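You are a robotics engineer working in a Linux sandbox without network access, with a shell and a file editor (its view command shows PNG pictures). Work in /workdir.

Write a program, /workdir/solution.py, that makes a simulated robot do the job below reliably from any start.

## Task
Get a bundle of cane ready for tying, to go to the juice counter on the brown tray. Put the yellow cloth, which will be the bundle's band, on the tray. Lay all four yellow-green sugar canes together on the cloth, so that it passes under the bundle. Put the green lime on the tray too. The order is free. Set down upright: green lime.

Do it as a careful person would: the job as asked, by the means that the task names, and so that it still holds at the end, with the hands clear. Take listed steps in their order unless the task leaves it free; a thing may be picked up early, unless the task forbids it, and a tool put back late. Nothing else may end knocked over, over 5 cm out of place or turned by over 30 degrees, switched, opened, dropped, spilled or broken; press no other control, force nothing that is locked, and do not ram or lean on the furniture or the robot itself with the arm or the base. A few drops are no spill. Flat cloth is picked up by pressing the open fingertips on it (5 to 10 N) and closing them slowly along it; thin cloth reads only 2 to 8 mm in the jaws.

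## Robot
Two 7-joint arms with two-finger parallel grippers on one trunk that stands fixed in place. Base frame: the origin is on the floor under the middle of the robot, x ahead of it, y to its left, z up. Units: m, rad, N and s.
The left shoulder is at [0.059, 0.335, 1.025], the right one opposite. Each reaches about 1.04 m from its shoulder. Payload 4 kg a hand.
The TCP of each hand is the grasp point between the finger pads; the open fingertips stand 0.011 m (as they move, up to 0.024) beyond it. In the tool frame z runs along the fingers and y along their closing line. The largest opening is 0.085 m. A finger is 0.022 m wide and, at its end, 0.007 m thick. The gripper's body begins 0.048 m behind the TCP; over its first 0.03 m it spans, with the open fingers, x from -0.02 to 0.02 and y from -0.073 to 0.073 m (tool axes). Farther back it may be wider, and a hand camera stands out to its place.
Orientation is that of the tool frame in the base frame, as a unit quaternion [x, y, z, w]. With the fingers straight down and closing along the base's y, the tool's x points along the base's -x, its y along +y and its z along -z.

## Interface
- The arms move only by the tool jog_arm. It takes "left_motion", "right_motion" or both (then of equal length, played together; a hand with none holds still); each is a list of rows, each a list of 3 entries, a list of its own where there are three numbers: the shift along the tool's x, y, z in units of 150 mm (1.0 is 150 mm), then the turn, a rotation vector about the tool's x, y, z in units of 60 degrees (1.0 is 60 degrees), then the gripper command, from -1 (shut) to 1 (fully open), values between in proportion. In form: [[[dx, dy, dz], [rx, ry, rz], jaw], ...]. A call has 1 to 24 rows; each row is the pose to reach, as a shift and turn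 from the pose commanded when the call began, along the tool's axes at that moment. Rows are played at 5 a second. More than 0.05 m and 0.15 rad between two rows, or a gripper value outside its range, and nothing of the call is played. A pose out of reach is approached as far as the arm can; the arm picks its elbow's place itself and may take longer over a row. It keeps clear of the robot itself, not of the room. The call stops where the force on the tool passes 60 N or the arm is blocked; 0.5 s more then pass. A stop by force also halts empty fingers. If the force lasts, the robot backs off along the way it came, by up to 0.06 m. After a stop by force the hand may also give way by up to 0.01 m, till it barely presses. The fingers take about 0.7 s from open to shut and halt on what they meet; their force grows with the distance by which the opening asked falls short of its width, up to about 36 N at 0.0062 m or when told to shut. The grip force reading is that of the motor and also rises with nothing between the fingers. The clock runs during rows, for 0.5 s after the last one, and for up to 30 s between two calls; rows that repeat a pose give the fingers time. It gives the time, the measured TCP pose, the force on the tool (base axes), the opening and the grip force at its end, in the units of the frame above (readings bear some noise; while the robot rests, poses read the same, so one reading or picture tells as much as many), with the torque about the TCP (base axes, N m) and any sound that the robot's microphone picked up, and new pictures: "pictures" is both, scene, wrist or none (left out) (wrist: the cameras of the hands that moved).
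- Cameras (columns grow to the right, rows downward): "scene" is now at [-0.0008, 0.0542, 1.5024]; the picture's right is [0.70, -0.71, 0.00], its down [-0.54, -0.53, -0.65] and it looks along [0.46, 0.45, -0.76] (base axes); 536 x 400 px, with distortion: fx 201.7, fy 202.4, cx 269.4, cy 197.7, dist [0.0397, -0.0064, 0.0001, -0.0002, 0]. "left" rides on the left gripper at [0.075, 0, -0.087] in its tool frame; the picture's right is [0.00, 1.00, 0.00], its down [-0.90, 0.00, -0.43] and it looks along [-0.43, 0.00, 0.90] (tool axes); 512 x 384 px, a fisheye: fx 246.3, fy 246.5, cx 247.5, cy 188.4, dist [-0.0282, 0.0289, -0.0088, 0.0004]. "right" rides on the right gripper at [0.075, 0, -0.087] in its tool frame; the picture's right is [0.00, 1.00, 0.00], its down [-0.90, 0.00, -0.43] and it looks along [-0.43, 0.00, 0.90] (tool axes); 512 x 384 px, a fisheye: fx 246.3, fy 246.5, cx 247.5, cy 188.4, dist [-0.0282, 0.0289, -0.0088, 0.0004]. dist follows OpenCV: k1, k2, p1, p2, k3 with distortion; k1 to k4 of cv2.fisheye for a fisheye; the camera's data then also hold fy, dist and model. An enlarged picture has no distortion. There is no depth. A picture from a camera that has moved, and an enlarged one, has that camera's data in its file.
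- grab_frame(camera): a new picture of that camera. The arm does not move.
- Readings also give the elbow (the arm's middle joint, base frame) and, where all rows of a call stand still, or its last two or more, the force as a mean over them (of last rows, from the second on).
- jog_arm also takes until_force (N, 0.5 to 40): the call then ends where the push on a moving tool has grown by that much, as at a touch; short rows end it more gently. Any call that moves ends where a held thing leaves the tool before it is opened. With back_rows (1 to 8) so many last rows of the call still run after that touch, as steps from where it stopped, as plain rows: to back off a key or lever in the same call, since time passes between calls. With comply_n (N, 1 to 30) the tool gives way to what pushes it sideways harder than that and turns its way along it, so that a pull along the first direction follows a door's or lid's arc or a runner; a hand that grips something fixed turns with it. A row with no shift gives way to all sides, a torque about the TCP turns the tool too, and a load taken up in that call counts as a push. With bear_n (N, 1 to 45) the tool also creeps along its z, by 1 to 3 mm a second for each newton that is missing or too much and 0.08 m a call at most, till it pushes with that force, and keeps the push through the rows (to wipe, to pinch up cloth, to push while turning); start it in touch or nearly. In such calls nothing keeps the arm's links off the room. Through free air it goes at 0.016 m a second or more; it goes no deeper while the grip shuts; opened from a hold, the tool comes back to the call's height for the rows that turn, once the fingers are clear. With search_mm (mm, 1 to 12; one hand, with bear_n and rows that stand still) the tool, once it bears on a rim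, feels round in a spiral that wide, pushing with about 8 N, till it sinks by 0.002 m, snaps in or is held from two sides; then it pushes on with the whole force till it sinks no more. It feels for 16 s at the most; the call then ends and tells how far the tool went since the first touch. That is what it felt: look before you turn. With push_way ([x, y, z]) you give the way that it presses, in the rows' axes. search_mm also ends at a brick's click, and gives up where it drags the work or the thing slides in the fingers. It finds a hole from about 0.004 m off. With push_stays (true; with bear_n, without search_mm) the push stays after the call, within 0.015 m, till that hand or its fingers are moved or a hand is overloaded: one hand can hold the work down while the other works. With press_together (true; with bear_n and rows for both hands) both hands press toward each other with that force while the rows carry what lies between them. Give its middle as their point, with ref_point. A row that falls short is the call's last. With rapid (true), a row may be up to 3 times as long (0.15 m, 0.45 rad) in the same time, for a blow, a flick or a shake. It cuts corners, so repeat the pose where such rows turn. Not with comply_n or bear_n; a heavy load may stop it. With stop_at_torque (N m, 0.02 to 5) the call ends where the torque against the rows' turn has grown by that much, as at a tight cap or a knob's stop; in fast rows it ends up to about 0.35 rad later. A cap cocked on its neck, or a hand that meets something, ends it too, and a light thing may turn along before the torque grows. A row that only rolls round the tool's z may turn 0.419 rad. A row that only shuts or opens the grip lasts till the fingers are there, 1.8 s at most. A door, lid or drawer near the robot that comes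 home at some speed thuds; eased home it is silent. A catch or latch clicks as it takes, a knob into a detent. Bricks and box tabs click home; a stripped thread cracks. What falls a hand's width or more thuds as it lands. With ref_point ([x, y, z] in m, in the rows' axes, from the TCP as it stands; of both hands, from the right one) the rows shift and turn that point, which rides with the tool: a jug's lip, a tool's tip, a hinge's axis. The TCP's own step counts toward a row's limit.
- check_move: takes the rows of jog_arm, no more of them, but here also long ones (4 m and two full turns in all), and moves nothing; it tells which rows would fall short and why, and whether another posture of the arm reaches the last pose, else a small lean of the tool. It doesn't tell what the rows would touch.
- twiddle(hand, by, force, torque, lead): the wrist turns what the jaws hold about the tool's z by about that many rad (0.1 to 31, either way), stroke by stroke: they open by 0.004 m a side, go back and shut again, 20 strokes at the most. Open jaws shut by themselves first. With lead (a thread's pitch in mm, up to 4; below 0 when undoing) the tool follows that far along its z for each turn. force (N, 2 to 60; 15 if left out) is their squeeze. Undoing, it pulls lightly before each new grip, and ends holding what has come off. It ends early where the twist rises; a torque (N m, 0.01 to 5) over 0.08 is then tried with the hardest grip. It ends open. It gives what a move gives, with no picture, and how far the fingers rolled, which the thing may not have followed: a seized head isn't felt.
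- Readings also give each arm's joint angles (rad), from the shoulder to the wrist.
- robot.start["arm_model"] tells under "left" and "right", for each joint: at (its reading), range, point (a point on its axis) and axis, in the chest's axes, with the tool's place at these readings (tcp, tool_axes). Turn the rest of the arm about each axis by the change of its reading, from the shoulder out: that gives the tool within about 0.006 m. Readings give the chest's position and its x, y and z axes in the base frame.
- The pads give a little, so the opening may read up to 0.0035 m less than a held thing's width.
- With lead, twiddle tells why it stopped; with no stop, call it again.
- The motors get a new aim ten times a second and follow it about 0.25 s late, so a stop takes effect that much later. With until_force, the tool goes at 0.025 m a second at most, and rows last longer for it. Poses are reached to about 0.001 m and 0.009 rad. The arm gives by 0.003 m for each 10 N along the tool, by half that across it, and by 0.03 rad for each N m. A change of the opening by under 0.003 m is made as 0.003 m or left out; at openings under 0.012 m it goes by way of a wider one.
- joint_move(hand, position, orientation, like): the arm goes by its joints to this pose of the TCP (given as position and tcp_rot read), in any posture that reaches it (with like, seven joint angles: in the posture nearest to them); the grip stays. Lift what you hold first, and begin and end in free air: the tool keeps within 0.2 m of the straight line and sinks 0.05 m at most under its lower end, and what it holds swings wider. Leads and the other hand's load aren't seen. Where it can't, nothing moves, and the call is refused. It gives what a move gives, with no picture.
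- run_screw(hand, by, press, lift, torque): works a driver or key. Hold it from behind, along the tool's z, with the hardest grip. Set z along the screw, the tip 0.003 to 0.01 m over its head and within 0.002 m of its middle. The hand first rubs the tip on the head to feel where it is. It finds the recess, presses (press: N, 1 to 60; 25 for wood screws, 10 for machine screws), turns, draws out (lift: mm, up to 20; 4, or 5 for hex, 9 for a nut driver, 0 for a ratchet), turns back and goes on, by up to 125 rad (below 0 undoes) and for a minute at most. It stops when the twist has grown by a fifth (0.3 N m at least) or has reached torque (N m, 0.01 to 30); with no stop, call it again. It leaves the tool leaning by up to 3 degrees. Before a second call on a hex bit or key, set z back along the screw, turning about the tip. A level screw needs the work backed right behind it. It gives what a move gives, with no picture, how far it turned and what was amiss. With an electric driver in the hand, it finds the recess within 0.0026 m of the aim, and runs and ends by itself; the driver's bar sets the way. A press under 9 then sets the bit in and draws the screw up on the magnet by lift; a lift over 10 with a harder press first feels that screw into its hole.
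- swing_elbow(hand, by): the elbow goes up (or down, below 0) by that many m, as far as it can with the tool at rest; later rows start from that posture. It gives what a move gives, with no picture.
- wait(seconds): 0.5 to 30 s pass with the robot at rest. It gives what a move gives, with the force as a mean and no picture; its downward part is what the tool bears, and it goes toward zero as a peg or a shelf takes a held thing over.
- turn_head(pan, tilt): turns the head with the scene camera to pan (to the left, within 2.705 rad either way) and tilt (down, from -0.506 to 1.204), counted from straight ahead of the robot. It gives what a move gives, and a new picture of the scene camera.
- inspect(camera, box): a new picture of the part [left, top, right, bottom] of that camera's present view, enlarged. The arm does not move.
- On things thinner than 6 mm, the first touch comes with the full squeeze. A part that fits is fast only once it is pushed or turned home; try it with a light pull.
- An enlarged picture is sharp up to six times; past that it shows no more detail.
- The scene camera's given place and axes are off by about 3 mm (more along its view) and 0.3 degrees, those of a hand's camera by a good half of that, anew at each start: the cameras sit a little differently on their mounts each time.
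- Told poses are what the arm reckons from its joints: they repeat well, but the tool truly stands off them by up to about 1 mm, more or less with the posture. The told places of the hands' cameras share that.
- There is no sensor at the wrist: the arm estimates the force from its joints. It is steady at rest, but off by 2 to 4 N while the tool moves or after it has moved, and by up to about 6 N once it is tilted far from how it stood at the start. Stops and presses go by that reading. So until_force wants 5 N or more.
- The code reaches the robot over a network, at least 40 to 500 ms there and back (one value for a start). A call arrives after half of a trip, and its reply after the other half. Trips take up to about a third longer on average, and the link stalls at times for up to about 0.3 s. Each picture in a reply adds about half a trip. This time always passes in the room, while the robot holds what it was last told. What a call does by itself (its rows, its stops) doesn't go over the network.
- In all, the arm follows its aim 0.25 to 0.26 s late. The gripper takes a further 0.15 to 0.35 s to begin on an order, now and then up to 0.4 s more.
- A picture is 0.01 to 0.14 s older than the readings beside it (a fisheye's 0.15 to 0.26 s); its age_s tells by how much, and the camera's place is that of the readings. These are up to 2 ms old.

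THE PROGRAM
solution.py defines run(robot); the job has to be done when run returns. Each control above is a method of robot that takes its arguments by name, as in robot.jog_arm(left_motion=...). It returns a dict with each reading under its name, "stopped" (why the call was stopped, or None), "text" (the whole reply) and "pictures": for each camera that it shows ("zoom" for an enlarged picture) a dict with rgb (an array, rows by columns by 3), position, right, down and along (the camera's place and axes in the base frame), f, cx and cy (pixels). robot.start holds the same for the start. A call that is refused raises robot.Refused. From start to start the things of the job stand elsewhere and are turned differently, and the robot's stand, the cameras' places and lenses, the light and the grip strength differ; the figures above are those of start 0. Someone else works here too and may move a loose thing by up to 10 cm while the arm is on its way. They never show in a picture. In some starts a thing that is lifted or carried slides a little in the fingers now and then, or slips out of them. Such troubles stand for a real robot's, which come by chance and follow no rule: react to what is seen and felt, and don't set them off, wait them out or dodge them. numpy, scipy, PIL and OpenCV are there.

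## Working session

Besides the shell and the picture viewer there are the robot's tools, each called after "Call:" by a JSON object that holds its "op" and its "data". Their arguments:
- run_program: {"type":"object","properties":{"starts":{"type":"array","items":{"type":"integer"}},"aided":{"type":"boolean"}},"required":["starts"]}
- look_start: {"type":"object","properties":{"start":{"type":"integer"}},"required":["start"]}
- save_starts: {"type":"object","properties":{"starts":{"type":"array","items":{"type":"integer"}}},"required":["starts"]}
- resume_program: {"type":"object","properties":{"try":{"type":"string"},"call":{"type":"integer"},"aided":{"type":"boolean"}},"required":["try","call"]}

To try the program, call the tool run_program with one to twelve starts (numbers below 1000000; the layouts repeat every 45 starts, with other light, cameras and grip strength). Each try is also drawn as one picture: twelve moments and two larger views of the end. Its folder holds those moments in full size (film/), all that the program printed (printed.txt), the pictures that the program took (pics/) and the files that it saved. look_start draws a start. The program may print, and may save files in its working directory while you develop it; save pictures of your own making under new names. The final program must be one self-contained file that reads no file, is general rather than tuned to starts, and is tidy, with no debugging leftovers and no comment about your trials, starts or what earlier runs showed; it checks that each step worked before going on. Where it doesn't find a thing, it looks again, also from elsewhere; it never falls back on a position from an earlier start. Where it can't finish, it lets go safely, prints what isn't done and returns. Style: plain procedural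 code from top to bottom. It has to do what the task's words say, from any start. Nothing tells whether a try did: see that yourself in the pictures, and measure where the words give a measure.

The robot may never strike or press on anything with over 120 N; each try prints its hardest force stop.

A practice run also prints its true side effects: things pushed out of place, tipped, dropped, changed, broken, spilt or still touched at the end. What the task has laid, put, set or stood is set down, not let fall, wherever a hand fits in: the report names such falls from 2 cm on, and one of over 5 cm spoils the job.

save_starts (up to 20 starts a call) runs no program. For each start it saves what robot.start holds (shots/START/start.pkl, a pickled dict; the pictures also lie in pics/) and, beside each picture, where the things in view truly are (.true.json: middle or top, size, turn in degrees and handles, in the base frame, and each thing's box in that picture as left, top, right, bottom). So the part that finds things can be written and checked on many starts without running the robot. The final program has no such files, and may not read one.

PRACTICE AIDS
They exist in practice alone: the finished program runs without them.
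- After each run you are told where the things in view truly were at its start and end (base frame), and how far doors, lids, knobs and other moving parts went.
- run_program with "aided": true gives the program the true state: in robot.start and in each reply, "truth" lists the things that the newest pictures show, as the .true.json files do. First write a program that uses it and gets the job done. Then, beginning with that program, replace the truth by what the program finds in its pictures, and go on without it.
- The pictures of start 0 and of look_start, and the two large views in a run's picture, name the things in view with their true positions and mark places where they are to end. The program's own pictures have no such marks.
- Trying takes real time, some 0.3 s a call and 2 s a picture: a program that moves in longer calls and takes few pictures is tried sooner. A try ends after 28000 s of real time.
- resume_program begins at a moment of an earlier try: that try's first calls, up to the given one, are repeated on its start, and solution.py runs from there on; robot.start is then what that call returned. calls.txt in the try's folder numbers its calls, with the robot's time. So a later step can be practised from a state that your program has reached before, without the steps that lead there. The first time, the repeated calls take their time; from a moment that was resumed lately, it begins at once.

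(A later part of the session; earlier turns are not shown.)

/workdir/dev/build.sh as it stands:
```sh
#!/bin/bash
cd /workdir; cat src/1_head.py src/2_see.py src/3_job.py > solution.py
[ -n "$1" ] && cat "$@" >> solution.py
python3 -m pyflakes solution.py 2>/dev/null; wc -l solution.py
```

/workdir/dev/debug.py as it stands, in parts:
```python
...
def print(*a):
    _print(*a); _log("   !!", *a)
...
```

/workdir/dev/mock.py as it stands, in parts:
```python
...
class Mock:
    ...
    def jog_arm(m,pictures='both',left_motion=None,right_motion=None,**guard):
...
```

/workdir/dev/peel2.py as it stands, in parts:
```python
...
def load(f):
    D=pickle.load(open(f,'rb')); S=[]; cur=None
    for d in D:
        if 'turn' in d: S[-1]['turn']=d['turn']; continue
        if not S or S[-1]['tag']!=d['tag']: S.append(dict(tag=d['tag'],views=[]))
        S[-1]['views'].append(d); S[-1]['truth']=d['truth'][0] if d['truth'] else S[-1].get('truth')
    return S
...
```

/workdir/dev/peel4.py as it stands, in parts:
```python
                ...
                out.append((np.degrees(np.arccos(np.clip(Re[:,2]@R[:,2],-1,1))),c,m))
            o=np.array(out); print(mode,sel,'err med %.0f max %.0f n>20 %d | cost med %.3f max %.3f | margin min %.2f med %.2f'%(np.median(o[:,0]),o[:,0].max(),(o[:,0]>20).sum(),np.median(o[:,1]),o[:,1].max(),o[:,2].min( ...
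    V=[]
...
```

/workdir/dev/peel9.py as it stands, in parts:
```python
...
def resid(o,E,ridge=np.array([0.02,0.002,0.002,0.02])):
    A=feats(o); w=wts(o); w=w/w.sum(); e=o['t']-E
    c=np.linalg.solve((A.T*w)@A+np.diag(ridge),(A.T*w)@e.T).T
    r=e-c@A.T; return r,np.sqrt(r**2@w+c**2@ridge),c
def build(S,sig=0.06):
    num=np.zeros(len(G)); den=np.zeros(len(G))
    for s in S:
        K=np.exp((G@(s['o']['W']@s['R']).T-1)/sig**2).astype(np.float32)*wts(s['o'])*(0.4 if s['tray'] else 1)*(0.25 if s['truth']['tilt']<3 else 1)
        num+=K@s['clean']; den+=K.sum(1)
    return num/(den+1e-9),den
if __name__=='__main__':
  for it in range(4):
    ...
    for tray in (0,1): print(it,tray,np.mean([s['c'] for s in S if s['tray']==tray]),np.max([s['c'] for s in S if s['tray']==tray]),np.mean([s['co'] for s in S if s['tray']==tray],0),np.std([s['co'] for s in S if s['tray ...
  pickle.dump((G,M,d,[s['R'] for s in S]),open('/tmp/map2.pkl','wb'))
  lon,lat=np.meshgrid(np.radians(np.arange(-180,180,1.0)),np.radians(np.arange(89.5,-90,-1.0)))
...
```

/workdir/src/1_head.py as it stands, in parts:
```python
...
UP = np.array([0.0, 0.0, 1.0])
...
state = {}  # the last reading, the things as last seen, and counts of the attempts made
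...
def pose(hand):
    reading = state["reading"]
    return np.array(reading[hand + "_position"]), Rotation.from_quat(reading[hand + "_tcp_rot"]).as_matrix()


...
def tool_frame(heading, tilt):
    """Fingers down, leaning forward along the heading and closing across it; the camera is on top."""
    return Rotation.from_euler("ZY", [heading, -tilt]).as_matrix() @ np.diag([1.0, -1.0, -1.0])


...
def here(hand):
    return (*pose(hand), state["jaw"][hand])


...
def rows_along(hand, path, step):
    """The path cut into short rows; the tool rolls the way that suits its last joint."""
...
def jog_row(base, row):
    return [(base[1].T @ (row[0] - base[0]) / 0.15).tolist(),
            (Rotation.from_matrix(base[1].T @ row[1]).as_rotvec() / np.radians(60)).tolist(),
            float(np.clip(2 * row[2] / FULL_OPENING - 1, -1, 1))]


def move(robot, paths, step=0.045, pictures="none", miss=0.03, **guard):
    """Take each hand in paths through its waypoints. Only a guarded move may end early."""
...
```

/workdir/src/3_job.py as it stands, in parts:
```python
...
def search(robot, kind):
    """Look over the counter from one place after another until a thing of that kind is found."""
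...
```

```bash
cd /workdir && cat > dev/peel10.py <<'E'
import sys; sys.path.insert(0,'dev')
from peel9 import *
G,M,d,RS=pickle.load(open('/tmp/map2.pkl','rb'))
for s,R in zip(S,RS):
    s['R']=R; E=M[T.query(s['o']['W']@R)[1]][None]; r,c,co=resid(s['o'],E); s['clean']=E[0]+r[0]
def table(M,d,n=12,sig=0.07):
    st=180/n; lon,lat=np.meshgrid(np.radians(np.arange(-180+st/2,180,st)),np.radians(np.arange(90-st/2,-90,-st)))
    N=np.dstack([np.cos(lat)*np.cos(lon),np.cos(lat)*np.sin(lon),np.sin(lat)])
    K=np.exp((N@G.T-1)/sig**2)*np.minimum(d,3); return np.clip(np.round(((K@M)/K.sum(-1)-0.22)/0.022),0,9).astype(np.float32)
def lookup(TAB,B):
    x,y,z=B.astype(np.float32).transpose(2,0,1); cell=np.pi/len(TAB)
    return 0.22+0.022*cv2.remap(np.hstack([TAB,TAB]),(np.arctan2(-y,-x)/cell-0.5)%TAB.shape[1],np.arctan2(np.hypot(x,y),z)/cell-0.5,cv2.INTER_LINEAR,borderMode=cv2.BORDER_REPLICATE)
EU=np.array([(h,l,s) for h in np.arange(0,360,5) for l in (0,46,76,110,147,180) for s in np.arange(22.5,360,45) if 0<l<180 or s<30])
RR=Rotation.from_euler('ZYZ',EU,degrees=True).as_matrix()
def sub(o,sel,step=3): k=np.isin(o['view'],sel)&(o['idx']%step==0); return {n:v[k] for n,v in o.items()}
if __name__=='__main__':
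  runs=sorted({s['name'].split('.')[0][-3:] for s in S})
  for n in (12,18):
    TABS={r:table(*build([s for s in S if s['name'].split('.')[0][-3:]!=r]),n=n,sig=0.05) for r in runs}
    for sel in ((0,1,2),(0,1),(0,2),(0,),(2,)):
        out=[]
        for s in S:
            o=sub(s['o'],sel); r,c,co=resid(o,lookup(TABS[s['name'].split('.')[0][-3:]],o['W']@RR)); k=c.argmin()
            err=np.degrees(np.arccos(np.clip(RR[:,:,2]@s['R'][:,2],-1,1)))
            out.append((s['tray'],err[k],c[err>30].min()/c[err<=30].min(),c[EU[:,1]==0].min()/c[EU[:,1]>0].min(),s['truth']['tilt']))
        o=np.array(out)
        for tray in (0,1):
            q=o[o[:,0]==tray]; up=q[:,4]<3
            print(n,sel,'tray',tray,'wrong',(q[:,1]>25).sum(),'of',len(q),'margin min %.2f med %.2f'%(q[:,2].min(),np.median(q[:,2])),' upright ratio: up max %.2f, tipped min %.2f'%(q[up,3].max(),q[~up,3].min()))
E
time python3 dev/peel10.py
```

```text
12 (0, 1, 2) tray 0 wrong 0 of 53 margin min 1.22 med 1.72  upright ratio: up max 0.82, tipped min 1.50
12 (0, 1, 2) tray 1 wrong 0 of 33 margin min 1.18 med 1.49  upright ratio: up max 0.85, tipped min 1.60
12 (0, 1) tray 0 wrong 1 of 53 margin min 0.98 med 1.68  upright ratio: up max 0.85, tipped min 1.38
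12 (0, 1) tray 1 wrong 0 of 33 margin min 1.18 med 1.43  upright ratio: up max 0.85, tipped min 1.60
12 (0, 2) tray 0 wrong 0 of 53 margin min 1.23 med 1.73  upright ratio: up max 0.73, tipped min 1.47
12 (0, 2) tray 1 wrong 0 of 33 margin min 1.09 med 1.56  upright ratio: up max 0.92, tipped min 1.57
12 (0,) tray 0 wrong 0 of 53 margin min 1.01 med 1.67  upright ratio: up max 0.99, tipped min 1.30
12 (0,) tray 1 wrong 0 of 33 margin min 1.04 med 1.34  upright ratio: up max 0.96, tipped min 1.55
12 (2,) tray 0 wrong 3 of 53 margin min 0.84 med 1.68  upright ratio: up max 0.77, tipped min 1.44
12 (2,) tray 1 wrong 2 of 33 margin min 0.85 med 1.47  upright ratio: up max 1.18, tipped min 1.39
18 (0, 1, 2) tray 0 wrong 0 of 53 margin min 1.31 med 1.85  upright ratio: up max 0.63, tipped min 1.76
18 (0, 1, 2) tray 1 wrong 0 of 33 margin min 1.36 med 1.58  upright ratio: up max 0.74, tipped min 1.65
18 (0, 1) tray 0 wrong 1 of 53 margin min 0.96 med 1.84  upright ratio: up max 0.70, tipped min 1.39
18 (0, 1) tray 1 wrong 0 of 33 margin min 1.31 med 1.48  upright ratio: up max 0.76, tipped min 1.58
18 (0, 2) tray 0 wrong 0 of 53 margin min 1.30 med 1.88  upright ratio: up max 0.65, tipped min 1.62
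18 (0, 2) tray 1 wrong 0 of 33 margin min 1.17 med 1.61  upright ratio: up max 0.86, tipped min 1.52
18 (0,) tray 0 wrong 1 of 53 margin min 0.99 med 1.84  upright ratio: up max 0.86, tipped min 1.17
18 (0,) tray 1 wrong 0 of 33 margin min 1.14 med 1.49  upright ratio: up max 0.88, tipped min 1.50
18 (2,) tray 0 wrong 4 of 53 margin min 0.77 med 1.90  upright ratio: up max 0.70, tipped min 1.29
18 (2,) tray 1 wrong 2 of 33 margin min 0.88 med 1.46  upright ratio: up max 0.95, tipped min 1.33
real	0m41.896s
user	1m19.263s
sys	0m1.974s
```

```bash
cd /workdir && for s in 225 233 235 239; do echo == $s; grep -n -B7 -A3 "left the tool\|slipped" runs/035_start$s/log.txt | grep -v "#" | cut -c1-230; done | head -150
```

```text
== 225
170-96 278.9 bring<stand_lime l p=[0.166, 0.829, 0.997] w=0.0683 F=[0.1, 1.1, 0.9] q=[-1.2, 0.3, 0.1, 1.7, 0.1, 0.9, -0.5] 
172-97 280.5 bring<stand_lime l p=[0.167, 0.828, 0.997] w=0.0683 F=[0.3, 1.6, 1.1] q=[-1.2, 0.3, 0.1, 1.7, 0.1, 0.9, -0.5] 
173-98 284.0 feel_to<grasp l p=[0.166, 0.831, 0.932] w=0.0683 F=[0.3, 0.6, 1.2] q=[-1.2, 0.4, 0.1, 1.8, 0.1, 0.7, -0.5] 
174-99 285.4 set_jaws<grasp<bring l p=[0.167, 0.831, 0.933] w=0.0490 F=[0.4, 0.5, 2.7] q=[-1.2, 0.4, 0.1, 1.8, 0.1, 0.7, -0.5] 
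175:100 291.4 carry<bring l p=[0.579, 0.338, 0.977] w=0.0384 F=[0.9, 1.0, 1.2] q=[-0.4, 0.4, -0.5, 1.6, 0.3, 0.9, -0.3] row 24 (left hand): the held thing left the tool; the commanded pose is now the measured 
176:   !! stopped in row 24 (left hand): the held thing left the tool; the commanded pose is now the measured one; looking again
177:101 292.2 look_at_tray<g l p=[0.579, 0.338, 0.996] w=0.0384 F=[-1.2, 0.2, 1.3] q=[-0.4, 0.4, -0.5, 1.6, 0.3, 0.9, -0.3] row 1 (left hand): the held thing left the tool; the commanded pose is now the measured o
178-   @ L[0.569, 0.345, 0.926] y103.0 t0 
179:   !! stopped in row 1 (left hand): the held thing left the tool; the commanded pose is now the measured one; looking again
180-102 296.2 look_at_tray<g l p=[0.294, 0.688, 1.118] w=0.0847 F=[0.2, 0.2, 0.7] q=[-1.1, 0.3, -0.2, 1.3, 0.0, 1.6, 0.2] 
182-103 299.3 search<place_lime l p=[0.168, 0.74, 1.111] w=0.0847 F=[0.4, -0.3, 0.1] q=[-1.4, 0.3, -0.1, 1.3, 0.0, 1.5, 0.4] r p=[0.45, -0.168, 1.109] w=0.0853 F=[0.5, 0.2, -0.6] q=[0.8, 0.3, 0.6, 1.4, -0.2, 1.5, 0.6] 
--
215-120 348.0 bring<stand_lime l p=[0.167, 0.828, 0.997] w=0.0680 F=[0.4, 1.5, 0.6] q=[-1.2, 0.3, 0.1, 1.7, 0.1, 0.9, -0.5] 
217-121 349.6 bring<stand_lime l p=[0.168, 0.828, 0.997] w=0.0680 F=[0.2, 1.7, 1.0] q=[-1.2, 0.3, 0.1, 1.7, 0.1, 0.9, -0.5] 
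218-122 353.1 feel_to<grasp l p=[0.167, 0.83, 0.932] w=0.0680 F=[0.7, 0.5, 0.8] q=[-1.2, 0.4, 0.1, 1.8, 0.2, 0.7, -0.6] 
219-123 354.7 set_jaws<grasp<bring l p=[0.168, 0.83, 0.933] w=0.0483 F=[1.0, 0.1, 1.9] q=[-1.2, 0.4, 0.1, 1.8, 0.2, 0.7, -0.6] 
220:124 360.5 carry<bring l p=[0.58, 0.338, 0.98] w=0.0381 F=[-0.5, -0.1, 0.1] q=[-0.4, 0.4, -0.5, 1.6, 0.3, 0.9, -0.4] row 24 (left hand): the held thing left the tool; the commanded pose is now the measured 
221:   !! stopped in row 24 (left hand): the held thing left the tool; the commanded pose is now the measured one; looking again
222-125 364.4 look_at_tray<g l p=[0.274, 0.71, 1.119] w=0.0853 F=[1.1, 0.2, 1.6] q=[-1.2, 0.3, -0.2, 1.3, 0.1, 1.6, 0.2] 
223-   @ L[0.55, 0.329, 0.923] y22.0 t76 
== 233
88-45 131.2 bring<place_lime l p=[0.717, -0.209, 0.987] w=0.0684 F=[-1.8, 2.4, 2.1] q=[0.8, 1.0, 0.4, 0.7, -0.4, 0.8, 0.2] 
90-46 132.5 bring<place_lime l p=[0.718, -0.21, 0.987] w=0.0684 F=[-0.8, 1.9, 0.8] q=[0.8, 1.0, 0.3, 0.7, -0.4, 0.8, 0.2] 
91-47 135.8 feel_to<grasp l p=[0.737, -0.226, 0.927] w=0.0684 F=[-1.5, 1.1, 2.4] q=[0.8, 1.1, 0.3, 0.6, -0.4, 0.8, 0.2] 
92-48 137.0 set_jaws<grasp<bring l p=[0.736, -0.226, 0.927] w=0.0492 F=[-0.4, 1.4, 2.4] q=[0.8, 1.1, 0.3, 0.6, -0.4, 0.8, 0.2] 
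93:49 139.0 carry<bring l p=[0.782, -0.127, 0.974] w=0.0384 F=[-0.8, 1.9, 0.1] q=[0.7, 1.0, 0.4, 0.7, -0.4, 0.9, 0.2] row 6 (left hand): the held thing left the tool; the commanded pose is now the measured o
94:   !! stopped in row 6 (left hand): the held thing left the tool; the commanded pose is now the measured one; looking again
95-50 141.9 look_at_tray<g l p=[0.791, 0.14, 1.121] w=0.0852 F=[-1.5, 0.5, 1.5] q=[0.2, 0.8, 0.2, 0.6, -0.5, 1.3, 0.7] 
96-   @ L[0.773, -0.174, 0.923] y108.0 t76 
--
350-200 551.0 bring<stand_lime l p=[0.901, 0.186, 0.991] w=0.0680 F=[-0.1, 2.0, 0.8] q=[0.1, 1.0, -0.3, 0.7, 0.5, 0.9, -0.5] 
352-201 552.4 bring<stand_lime l p=[0.901, 0.188, 0.991] w=0.0680 F=[-0.2, 2.1, 0.4] q=[0.1, 1.0, -0.3, 0.7, 0.5, 0.9, -0.5] 
353-202 556.0 feel_to<grasp l p=[0.928, 0.188, 0.932] w=0.0680 F=[-0.6, 1.9, 0.1] q=[0.1, 1.1, -0.3, 0.6, 0.6, 0.8, -0.5] 
354-203 557.4 set_jaws<grasp<bring l p=[0.928, 0.189, 0.933] w=0.0476 F=[-0.6, 1.8, 0.7] q=[0.1, 1.1, -0.3, 0.6, 0.6, 0.8, -0.5] 
355:204 562.5 carry<bring l p=[0.585, -0.181, 0.98] w=0.0352 F=[-1.6, -0.4, -0.2] q=[0.5, 0.7, -0.5, 1.4, 0.7, 0.5, -0.5] row 22 (left hand): the held thing left the tool; the commanded pose is now the measured 
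356:   !! stopped in row 22 (left hand): the held thing left the tool; the commanded pose is now the measured one; looking again
357-205 565.6 look_at_tray<g l p=[0.76, 0.088, 1.124] w=0.0848 F=[-1.9, 1.4, 2.0] q=[0.0, 0.8, -0.8, 0.6, 0.4, 1.3, 0.3] 
358-   @ L[0.604, -0.163, 0.923] y-13.0 t76 
--
450-260 732.2 bring<place_lime l p=[0.568, -0.156, 0.987] w=0.0684 F=[-1.7, 1.4, 0.2] q=[0.7, 0.6, -0.1, 1.5, 0.1, 0.4, -0.1] 
452-261 733.5 bring<place_lime l p=[0.568, -0.157, 0.987] w=0.0684 F=[-1.0, 1.2, 1.4] q=[0.7, 0.6, -0.1, 1.5, 0.2, 0.4, -0.1] 
453-262 736.8 feel_to<grasp l p=[0.587, -0.175, 0.927] w=0.0684 F=[-1.3, 3.2, 0.7] q=[0.7, 0.7, -0.1, 1.5, 0.2, 0.3, -0.1] 
454-263 738.5 set_jaws<grasp<bring l p=[0.587, -0.175, 0.928] w=0.0460 F=[-1.0, 3.0, 1.3] q=[0.7, 0.7, -0.1, 1.5, 0.2, 0.3, -0.1] 
455:264 740.6 carry<bring l p=[0.693, -0.063, 0.973] w=0.0372 F=[-0.2, 3.4, 0.3] q=[0.5, 0.7, -0.1, 1.3, 0.1, 0.5, -0.0] row 8 (left hand): the held thing left the tool; the commanded pose is now the measured o
456:   !! stopped in row 8 (left hand): the held thing left the tool; the commanded pose is now the measured one; looking again
457-265 743.3 look_at_tray<g l p=[0.774, 0.115, 1.123] w=0.0848 F=[-1.3, 0.4, 1.4] q=[0.1, 0.8, -0.4, 0.6, -0.0, 1.3, 0.5] 
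458-   @ L[0.6, -0.08, 0.924] y71.0 t147 
== 235
252-144 396.6 look<stand_lime r p=[0.578, -0.069, 1.038] w=0.0848 F=[0.8, 1.5, -0.7] q=[0.5, 0.4, 0.0, 1.4, -0.0, 1.0, 0.0] 
253-   @ L[0.59, -0.063, 0.926] y-46.0 t0 
255-145 402.3 tilt_lime<stand_lime r p=[0.59, -0.066, 0.993] w=0.0680 F=[-0.5, 2.4, -0.9] q=[0.2, 0.8, -0.6, 0.9, 0.4, 1.5, 2.9] 
256-146 403.3 tilt_lime<stand_lime r p=[0.59, -0.066, 0.993] w=0.0680 F=[-0.5, 2.1, -0.8] q=[0.2, 0.8, -0.6, 0.9, 0.4, 1.5, 2.9] 
257-147 406.7 feel_to<grasp r p=[0.59, -0.067, 0.928] w=0.0680 F=[1.6, 0.5, -0.7] q=[0.2, 0.8, -0.6, 1.1, 0.5, 1.3, 2.8] 
258-148 408.5 set_jaws<grasp<tilt_lime r p=[0.59, -0.067, 0.929] w=0.0465 F=[1.9, 0.2, -0.3] q=[0.2, 0.8, -0.6, 1.1, 0.5, 1.3, 2.8] 
259:149 411.9 carry<tilt_lime r p=[0.59, -0.064, 0.975] w=0.0380 F=[-0.6, 2.2, -1.5] q=[-0.1, 0.7, -0.5, 1.4, -0.2, 1.0, 1.7] row 15 (right hand): the held thing left the tool; the commanded pose is now the measured
260:   !! stopped in row 15 (right hand): the held thing left the tool; the commanded pose is now the measured one; looking again
261-150 413.1 untwist<run l p=[0.41, 0.57, 1.11] w=0.0851 F=[1.0, 0.0, 0.9] q=[0.3, 0.7, 1.7, 1.4, 2.4, -1.8, -2.0] 
262-151 416.2 untwist<run<run l p=[0.41, 0.57, 1.11] w=0.0851 F=[0.5, 0.8, 1.5] q=[-0.2, 0.3, 0.5, 1.4, 3.0, -1.5, -2.6] 
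263-152 431.1 untwist<run<run l p=[0.411, 0.57, 1.11] w=0.0851 F=[-0.3, 0.1, -0.5] q=[-0.6, 0.3, -0.0, 1.3, 0.0, 1.5, 0.4] 
== 239
375-226 628.8 look<lime_lean r p=[0.546, -0.217, 1.039] w=0.0852 F=[0.7, 0.3, 0.2] q=[0.0, 0.3, -0.2, 1.5, 0.1, 1.1, -0.1] 
377-   !! LEAN 67 toward 142, counter, truly 76
378-227 633.7 tilt_lime<stand_lime r p=[0.554, -0.216, 0.993] w=0.0681 F=[0.3, -0.9, 0.3] q=[-0.2, 0.6, -0.7, 1.3, 0.4, 1.3, 1.9] 
379-228 636.9 feel_to<grasp r p=[0.554, -0.216, 0.928] w=0.0681 F=[1.0, 0.2, 0.2] q=[-0.2, 0.7, -0.7, 1.5, 0.4, 1.2, 1.9] 
380-229 638.8 set_jaws<grasp<tilt_lime r p=[0.554, -0.217, 0.928] w=0.0459 F=[1.2, -0.4, 0.4] q=[-0.2, 0.7, -0.7, 1.5, 0.4, 1.2, 1.9] 
381:230 644.3 carry<tilt_lime r p=[0.557, -0.21, 0.974] w=0.0372 F=[-0.7, 1.5, -0.6] q=[0.9, 0.6, 0.2, 1.9, 1.2, 1.0, -1.9] row 24 (right hand): the held thing left the tool; the commanded pose is now the measured
382:   !! stopped in row 24 (right hand): the held thing left the tool; the commanded pose is now the measured one; looking again
383-231 648.5 untwist<run r p=[0.366, -0.62, 1.11] w=0.0849 F=[0.6, -1.4, -1.5] q=[-0.5, 0.3, 0.4, 1.4, -0.1, 1.5, 0.6] 
384-232 649.3 untwist<run<run r p=[0.366, -0.62, 1.11] w=0.0849 F=[0.4, -1.5, -1.4] q=[-0.5, 0.3, 0.4, 1.4, -0.1, 1.5, 0.6] 
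385-233 651.1 untwist<run<run r p=[0.366, -0.62, 1.11] w=0.0849 F=[0.5, 0.0, -1.7] q=[-0.8, 0.3, 0.0, 1.3, 0.0, 1.5, 0.5] 
--
433-259 723.0 look<lime_lean r p=[0.554, -0.213, 1.039] w=0.0849 F=[1.1, 0.9, -0.1] q=[0.1, 0.3, -0.2, 1.5, 0.1, 1.1, -0.1] 
435-   !! LEAN 71 toward 162, counter, truly 76
436-260 728.3 tilt_lime<stand_lime r p=[0.561, -0.213, 0.992] w=0.0681 F=[-0.2, -1.1, 0.2] q=[-0.2, 0.7, -0.8, 1.3, 0.5, 1.4, 2.3] 
437-261 731.5 feel_to<grasp r p=[0.562, -0.211, 0.928] w=0.0681 F=[-0.3, -0.1, 0.7] q=[-0.2, 0.7, -0.8, 1.4, 0.5, 1.2, 2.2] 
438-262 732.9 set_jaws<grasp<tilt_lime r p=[0.562, -0.211, 0.929] w=0.0465 F=[-0.3, 0.3, 0.9] q=[-0.2, 0.7, -0.8, 1.4, 0.5, 1.2, 2.2] 
439:263 737.2 carry<tilt_lime r p=[0.559, -0.212, 0.975] w=0.0381 F=[0.1, 0.8, 0.0] q=[0.6, 0.5, -0.0, 1.8, 0.9, 1.0, -0.7] row 20 (right hand): the held thing left the tool; the commanded pose is now the measured
440:   !! stopped in row 20 (right hand): the held thing left the tool; the commanded pose is now the measured one; looking again
441-264 738.5 untwist<run l p=[0.479, 0.398, 1.11] w=0.0852 F=[1.0, 1.0, 3.2] q=[-0.9, 0.5, -1.2, 1.3, 0.5, 1.6, 0.0] 
442-265 740.2 untwist<run<run l p=[0.479, 0.398, 1.11] w=0.0852 F=[-0.7, 0.4, 1.5] q=[-0.7, 0.4, -0.8, 1.3, 0.2, 1.6, 0.2] 
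443-266 742.9 untwist<run<run l p=[0.479, 0.398, 1.11] w=0.0852 F=[-0.8, 0.5, 0.7] q=[-0.2, 0.3, -0.0, 1.3, 0.0, 1.5, 0.5] 
```

```bash
cd /workdir && cat > dev/slips.py <<'E'
import re,glob,sys,numpy as np
tot={'L':[0,0],'K':[0,0]}
for f in sorted(glob.glob('runs/0[2-9]*/log.txt')):
    L=[l for l in open(f) if re.match(r'\d',l) or 'INJECTED' in l]; out=[]
    for i,l in enumerate(L):
        if 'set_jaws<grasp' in l and i+1<len(L) and 'carry' in L[i+1]:
            w0=float(re.search(r'w=(\S+)',l).group(1)); j=i+1
            while j+1<len(L) and 'carry' in L[j+1] and 'set_jaws' not in L[j+1]: j+=1
            slip=any('left the tool' in x for x in L[i+1:j+1]); w1=float(re.search(r'w=(\S+)',L[j]).group(1))
            k='L' if w0>0.04 else 'K'; tot[k][0]+=1; tot[k][1]+=slip
            out.append((k+('t' if 'tilt_lime' in l else '')+('%.1f>%.1f'%(w0*1e3,w1*1e3) if k=='L' else '')+('!!' if slip else '')))
    if '!!' in ' '.join(out) or '033' in f or '034' in f or '035' in f: print(f.split('/')[1],' '.join(out))
print(tot)
E
python3 dev/slips.py
```

```text
035_start225 K K K K L47.9>47.9 L49.0>38.4!! L48.3>48.3 L48.3>38.1!! L52.0>52.0 L50.3>50.3 Lt45.9>45.9 L49.0>49.0 L48.3>47.9 L47.6>46.9
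035_start227 
035_start228 L47.6>47.6 K K K K K K K K L48.8>48.8 Lt48.8>48.8 Lt50.4>50.4 L50.1>50.1 L46.4>46.0 L50.1>50.1 Lt46.0>46.0 L48.0>48.0 L52.0>52.0 L49.7>49.7 Lt46.0>46.0 L45.6>45.6 L49.7>49.7 L46.0>46.0 Lt46.0>46.0 L49.7>49.7 L46.0>46.0
035_start229 L48.4>48.4 K K K K K K K K L48.4>48.4 Lt48.8>48.8 Lt51.5>51.5 L49.5>49.5 L49.5>49.5 Lt46.0>46.0 L49.1>49.1
035_start231 L47.2>47.2 K K K K K K K K
035_start233 L48.4>48.4 L49.2>38.4!! L46.0>46.0 L50.4>50.4 K K K K K L50.0>50.0 Lt48.4>48.4 L49.2>49.2 L48.8>48.4 Lt46.4>46.4 L47.2>47.2 L47.6>35.2!! L51.6>51.6 L51.6>51.6 Lt52.0>52.0 Lt46.0>45.6 L46.0>37.2!! L46.4>46.4
035_start235 K K K L45.9>45.9 L46.9>46.9 K K K K K L48.8>48.8 Lt46.5>38.0!! L47.5>47.5 L46.5>45.9 L45.9>45.9
035_start239 K K K K K L48.9>48.0 L48.9>48.9 L46.8>46.8 Lt46.5>46.5 Lt50.4>50.4 L50.4>50.4 L50.1>50.1 Lt50.1>50.1 Lt46.5>45.9 Lt46.5>46.5 L45.9>45.9 L49.2>48.9 Lt49.5>49.5 Lt45.9>37.2!! L50.4>50.1 L48.9>48.9 Lt46.5>38.1!! L45.9>45.9
035_start245 K K K K K K K L47.9>47.9 L46.5>46.5 L48.3>48.3 Lt48.3>48.3 Lt51.1>51.1 L50.0>50.0 L47.9>47.9 Lt45.8>45.8 L48.6>48.6
035_start254 L46.8>46.8 L45.6>45.6 K K K K K K K L48.7>48.7 Lt48.4>48.4 L45.6>45.6 L45.6>45.6 Lt45.9>45.9 Lt45.9>45.9 L48.4>48.4
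{'L': [150, 8], 'K': [369, 0]}
```

```bash
cd /workdir && grep -n "^9[5-9]\|^10[0-1]" runs/035_start225/calls.txt | cut -c1-250; cat > dev/e11.py <<'E'

def run(robot):
    start = robot.start
    shoulders = {"left": np.array([0.059, 0.335, 1.025]), "right": np.array([0.059, -0.335, 1.025])}
    state.update(reading=start, shoulder=shoulders, ahead=0.777, cast={}, jaw={"left": 0.038, "right": 0.085}, tray=None, fixtures=[], bottle=None)
    hand = "left"
    def tell(tag):
        r = state["reading"]; p, R = pose(hand)
        T = [t for t in r.get("truth", []) if t["name"] == "green lime"]
        print(tag, r["t"], r["left_opening"], r["left_grip_force"], np.round(p, 3), T and (np.round(R.T @ (np.array(T[0]["centre"]) - p), 4), T[0]["yaw"], T[0]["tilt"]), r.get("stopped"))
    tell("start")
    p, R = pose(hand)
    move(robot, {hand: [(p + 0.046 * UP, R, 0.038)]}, step=0.03, pictures="wrist"); tell("lifted")
    for _ in range(5):
        state["reading"] = robot.wait(seconds=2)
        state["reading"] = robot.jog_arm(left_motion=[jog_row(here(hand), here(hand))], pictures="wrist"); tell("held")
    p, R = pose(hand); goal = np.array([0.579, 0.338, p[2]]); G = tool_frame(0.0, 0.3)
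    rows = rows_along(hand, [(goal, G, 0.038)], 0.03)
    for k in range(0, len(rows), 6):
        base = pose(hand)
        state["reading"] = robot.jog_arm(left_motion=[jog_row(base, r) for r in rows[k:k + 6]], pictures="wrist"); tell("carried")
    state["reading"] = robot.jog_arm(left_motion=[jog_row(here(hand), here(hand))] * 5, pictures="wrist"); tell("held")
E
sh dev/build.sh dev/e11.py
```

```text
95:95 276.5 s jog_arm
96:96 278.9 s jog_arm
97:97 280.5 s jog_arm
98:98 284.0 s jog_arm
99:99 285.4 s jog_arm
100:100 291.4 s jog_arm
101:101 292.2 s jog_arm
1396 solution.py
```

Call:
{"op": "resume_program", "data": {"try": "035_start225", "call": 99, "aided": true}}

```text
start 225: the program ran to its end; ended at 318 s after 16 calls; force stops 0; side effects: lime1 tipped; picture: runs/036_start225/film.png
truly, at the start (base frame, m): yellow wiping cloth middle [0.459, 0.456, 0.901], its own corners [[0.3, 0.459, 0.901], [0.45, 0.301, 0.902], [0.61, 0.452, 0.901], [0.46, 0.61, 0.902]], 100% lying open; tray1 top [0.226, 0.707, 0.904], turned -135.0 degrees; sugar cane middle [0.643, 0.417, 0.914], turned -45.0 degrees; sugar cane middle [0.689, 0.371, 0.914], turned -45.0 degrees; sugar cane middle [0.735, 0.325, 0.914], turned -45.0 degrees; sugar cane middle [0.778, 0.283, 0.914], turned -45.0 degrees; green lime middle [0.82, 0.568, 0.926], turned 142.0 degrees; serving tray middle [0.226, 0.707, 0.909], turned -135.0 degrees
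truly, at the end (base frame, m): yellow wiping cloth middle [0.267, 0.668, 0.905], its own corners [[0.118, 0.652, 0.905], [0.251, 0.524, 0.906], [0.408, 0.679, 0.905], [0.269, 0.81, 0.905]], 89% lying open; sugar cane middle [0.237, 0.7, 0.919], turned -45.0 degrees; sugar cane middle [0.257, 0.68, 0.919], turned -45.0 degrees; sugar cane middle [0.278, 0.66, 0.919], turned -45.0 degrees; sugar cane middle [0.298, 0.639, 0.919], turned -45.0 degrees; green lime middle [0.618, 0.354, 0.923], turned 43.0 degrees; spray bottle middle [0.668, 0.739, 1.035], turned -45.0 degrees
truly, parts that move: kitchen scale tare button slides from 0 (shut) to 2 (open) mm: -0 at the start, -0 to -0 on the way, -0 at the end; vegetable bench top drawer slides from 0 (shut) to 432 (open) mm: 0 at the start, 0 to 0 on the way, 0 at the end; salad spinner crank turns from 0 (shut) to 360 (open) degrees: 0 at the start, 0 to 0 on the way, 0 at the end; sanitiser dispenser button slides from 0 (shut) to 4 (open) mm: -0 at the start, -0 to -0 on the way, -0 at the end
start 285.4 0.049 23.0 [0.167 0.831 0.933] (array([-0.0029, -0.0002,  0.0022]), -134.0, 1) None
lifted 287.0 0.049 22.9 [0.166 0.83  0.979] (array([-0.0032,  0.0001,  0.002 ]), -134.0, 1) None
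held 291.0 0.049 22.5 [0.166 0.83  0.979] (array([-0.0032,  0.    ,  0.0018]), -134.0, 1) None
held 295.1 0.049 22.3 [0.166 0.83  0.979] (array([-0.0032,  0.    ,  0.0018]), -134.0, 1) None
held 299.1 0.049 22.8 [0.167 0.83  0.979] (array([-0.0032, -0.0001,  0.0018]), -134.0, 1) None
held 303.1 0.049 22.3 [0.166 0.83  0.979] (array([-0.0032,  0.    ,  0.0018]), -134.0, 1) None
held 307.1 0.049 22.8 [0.166 0.83  0.979] (array([-0.0032,  0.    ,  0.0018]), -134.0, 1) None
carried 309.3 0.049 22.4 [0.28  0.697 0.978] (array([-0.0034,  0.0008,  0.0017]), -161.0, 5) None
carried 311.5 0.049 22.3 [0.391 0.562 0.978] (array([-0.0032,  0.0009,  0.0019]), 171.0, 6) None
carried 313.7 0.0479 20.5 [0.504 0.428 0.978] (array([-0.0032,  0.0001,  0.002 ]), 140.0, 3) None
carried 315.6 0.0384 0.1 [0.58  0.338 0.979] (array([ 0.0205, -0.0214,  0.0641]), 42.0, 103) stopped in row 4 (left hand): the held thing left the tool; the commanded pose is now the measured one
held 317.6 0.0384 0.0 [0.58  0.338 0.979] (array([ 0.0204, -0.0163,  0.065 ]), 43.0, 110) None
```

```bash
cd /workdir && for s in 228; do echo == $s; grep -n -B9 -A1 "did not get round\|is under the" runs/035_start$s/log.txt | grep -v "# look_at" | cut -c1-200; done | head -70; echo == 231;  grep -n -B9 -A1 "fell short" runs/035_start231/log.txt | grep -v "# look_at" | cut -c1-200
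```

```text
== 228
326-   # found_again (0.691 -0.257 -1|1.00 0.00)
327-199 529.4 look<lime_lean r p=[0.623, -0.212, 1.004] w=0.0848 F=[-0.8, -0.2, 0.7] q=[0.2, 0.6, -0.7, 1.8, -1.6, -1.3, 0.9] 
328-   # found_again (0.692 -0.256 1|0.99 0.01)
329-200 532.4 look<lime_lean r p=[0.677, -0.259, 1.037] w=0.0848 F=[-0.8, -0.6, 0.8] q=[-0.4, 1.0, -1.5, 1.2, -2.0, -1.5, 2.5] 
330-   # found_again (0.693 -0.256 -1|0.99 0.01)
331-   !! LEAN 78 toward 66, counter, truly 76
332-201 534.8 tilt_lime<stand_lime r p=[0.686, -0.258, 1.019] w=0.0680 F=[0.4, -2.6, 1.1] q=[-0.3, 1.2, -1.9, 0.9, -1.6, -1.9, 3.1] 
333-202 535.6 feel_to<grasp r p=[0.686, -0.259, 1.019] w=0.0676 F=[-0.3, -1.7, 1.1] q=[-0.3, 1.2, -2.0, 0.9, -1.5, -2.0, 3.1] 
334-203 536.4 feel_to<grasp r p=[0.685, -0.259, 1.018] w=0.0680 F=[-0.5, -1.8, 1.3] q=[-0.3, 1.2, -2.0, 0.9, -1.5, -2.0, 3.1] 
335:   !! the fingers did not get round the lime; looking again
336-204 537.6 untwist<run l p=[0.423, 0.548, 1.11] w=0.0852 F=[0.4, 0.3, -1.6] q=[-1.3, 0.7, -1.6, 1.3, 0.8, 1.8, -0.2] 
--
402-245 659.8 look<lime_lean r p=[0.675, -0.262, 1.037] w=0.0848 F=[-0.6, -0.5, 0.4] q=[-0.4, 1.0, -1.5, 1.2, -2.0, -1.5, 2.5] 
403-   # found_again (0.693 -0.258 1|0.99 0.01)
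404-   !! LEAN 72 toward -5, counter, truly 76
405-246 661.9 tilt_lime<stand_lime r p=[0.693, -0.258, 0.994] w=0.0680 F=[1.1, -1.6, 0.1] q=[-0.2, 1.1, -1.3, 0.6, -2.0, -1.8, 2.6] 
406-247 665.3 feel_to<grasp r p=[0.693, -0.258, 0.928] w=0.0680 F=[0.6, -0.2, 0.1] q=[-0.2, 1.2, -1.3, 0.8, -2.0, -1.7, 2.5] 
407-248 667.0 set_jaws<grasp<tilt_lime r p=[0.693, -0.257, 0.929] w=0.0460 F=[-0.2, 0.6, 3.0] q=[-0.2, 1.2, -1.3, 0.8, -2.0, -1.7, 2.5] 
408-249 670.2 carry<tilt_lime r p=[0.692, -0.26, 0.974] w=0.0460 F=[2.1, -1.2, -0.9] q=[-0.5, 1.7, -2.4, 1.3, -1.5, -1.7, 3.1] 
409-250 670.9 feel_to<carry r p=[0.692, -0.26, 0.974] w=0.0460 F=[2.1, -1.2, -1.0] q=[-0.5, 1.7, -2.4, 1.3, -1.5, -1.7, 3.1] 
410-251 671.8 feel_to<carry r p=[0.692, -0.26, 0.974] w=0.0460 F=[2.1, -1.2, -0.9] q=[-0.5, 1.7, -2.4, 1.3, -1.5, -1.7, 3.1] 
411:   !! something is under the lime; looking again
412-252 674.5 let_go<run r p=[0.692, -0.257, 0.947] w=0.0460 F=[-1.0, 0.4, -0.2] q=[-0.2, 1.3, -1.7, 0.8, -1.7, -1.9, 2.5] 
--
481-296 798.0 look<lime_lean r p=[0.677, -0.26, 1.037] w=0.0852 F=[0.2, 0.3, 0.6] q=[-0.4, 1.0, -1.5, 1.2, -2.0, -1.5, 2.5] 
482-   # found_again (0.694 -0.256 0|0.99 0.01)
483-   !! LEAN 69 toward -37, counter, truly 76
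484-297 800.7 tilt_lime<stand_lime r p=[0.694, -0.257, 0.993] w=0.0680 F=[0.7, 0.4, -1.0] q=[-0.2, 1.1, -1.3, 0.6, -2.1, -1.8, 2.0] 
485-298 804.1 feel_to<grasp r p=[0.694, -0.256, 0.928] w=0.0680 F=[0.5, -1.0, 0.6] q=[-0.2, 1.1, -1.3, 0.8, -2.1, -1.6, 1.9] 
486-299 806.1 set_jaws<grasp<tilt_lime r p=[0.694, -0.256, 0.929] w=0.0460 F=[0.4, -1.1, 0.7] q=[-0.2, 1.1, -1.3, 0.8, -2.1, -1.6, 1.9] 
487-300 810.1 carry<tilt_lime r p=[0.694, -0.259, 0.974] w=0.0460 F=[0.4, -2.3, -1.2] q=[-0.6, 1.7, -2.4, 1.4, -1.6, -1.6, 3.1] 
488-301 810.9 feel_to<carry r p=[0.694, -0.259, 0.974] w=0.0460 F=[0.5, -2.2, -1.2] q=[-0.6, 1.7, -2.4, 1.4, -1.6, -1.6, 3.1] 
489-302 811.6 feel_to<carry r p=[0.694, -0.259, 0.974] w=0.0460 F=[0.4, -2.2, -1.3] q=[-0.6, 1.7, -2.4, 1.4, -1.6, -1.6, 3.1] 
490:   !! something is under the lime; looking again
491-303 815.0 let_go<run r p=[0.694, -0.256, 0.948] w=0.0460 F=[0.2, -1.0, -1.1] q=[-0.2, 1.2, -1.6, 0.8, -1.8, -1.8, 1.9] 
== 231
201-   # found_again (0.682 0.489 0|0.95 0.05)
202-119 356.3 look<lime_lean l p=[0.67, 0.488, 1.041] w=0.0851 F=[-0.4, -0.2, 1.2] q=[0.3, 0.9, 1.5, 1.2, 2.0, -1.5, -2.5] 
203-   # found_again (0.682 0.490 1|0.95 0.05)
204-   !! LEAN 8 toward 148, tray, truly 0
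205-   # plan_carry left h=0.94 t=0.36 s=1.5 room=0.026 (0.637 -0.182 1|0.95 0.05)
206-120 359.1 bring<stand_lime l p=[0.672, 0.478, 1.084] w=0.0851 F=[1.5, -1.5, 0.4] q=[0.4, 1.1, 2.0, 1.0, 1.8, -1.8, -3.1] 
207-   # found_again (0.682 0.490 1|0.93 0.07)
208-   # plan_carry left h=0.94 t=0.36 s=1.5 room=0.025 (0.637 -0.182 1|0.95 0.05)
209-121 361.0 bring<stand_lime l p=[0.672, 0.479, 1.07] w=0.0680 F=[-0.8, -0.9, 2.1] q=[0.3, 1.2, 2.1, 1.0, 1.7, -1.9, -3.1] 
210:   !! the left hand fell short; looking again
211-122 364.1 untwist<run l p=[0.416, 0.561, 1.109] w=0.0851 F=[0.1, -2.0, -0.5] q=[0.3, 0.7, 1.7, 1.4, 2.5, -1.8, -2.0] 
--
220-128 394.1 look<lime_lean l p=[0.669, 0.487, 1.041] w=0.0851 F=[-0.8, -2.5, 0.8] q=[0.3, 0.9, 1.6, 1.2, 2.0, -1.6, -2.5] 
221-   # found_again (0.682 0.489 -0|0.95 0.05)
222-   !! LEAN 85 toward -147, tray, truly 0
223-   !! the lime lies tipped; standing it up
224-   # plan_carry left h=0.94 t=0.36 s=1.5 room=0.026 (0.636 -0.182 -0|0.95 0.05)
225-129 396.8 bring<stand_lime l p=[0.672, 0.479, 1.084] w=0.0851 F=[0.0, -2.6, 0.3] q=[0.4, 1.1, 2.0, 1.0, 1.8, -1.8, -3.1] 
226-   # found_again (0.683 0.489 0|0.93 0.07)
227-   # plan_carry left h=0.94 t=0.36 s=1.5 room=0.026 (0.636 -0.182 -0|0.95 0.05)
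228-130 398.7 bring<stand_lime l p=[0.672, 0.478, 1.071] w=0.0680 F=[-1.2, -1.5, 1.2] q=[0.3, 1.2, 2.1, 1.0, 1.7, -1.9, -3.1] 
229:   !! the left hand fell short; looking again
230-131 401.7 untwist<run l p=[0.416, 0.561, 1.111] w=0.0851 F=[-0.1, -1.1, 1.7] q=[0.3, 0.7, 1.7, 1.4, 2.5, -1.8, -2.0] 
```

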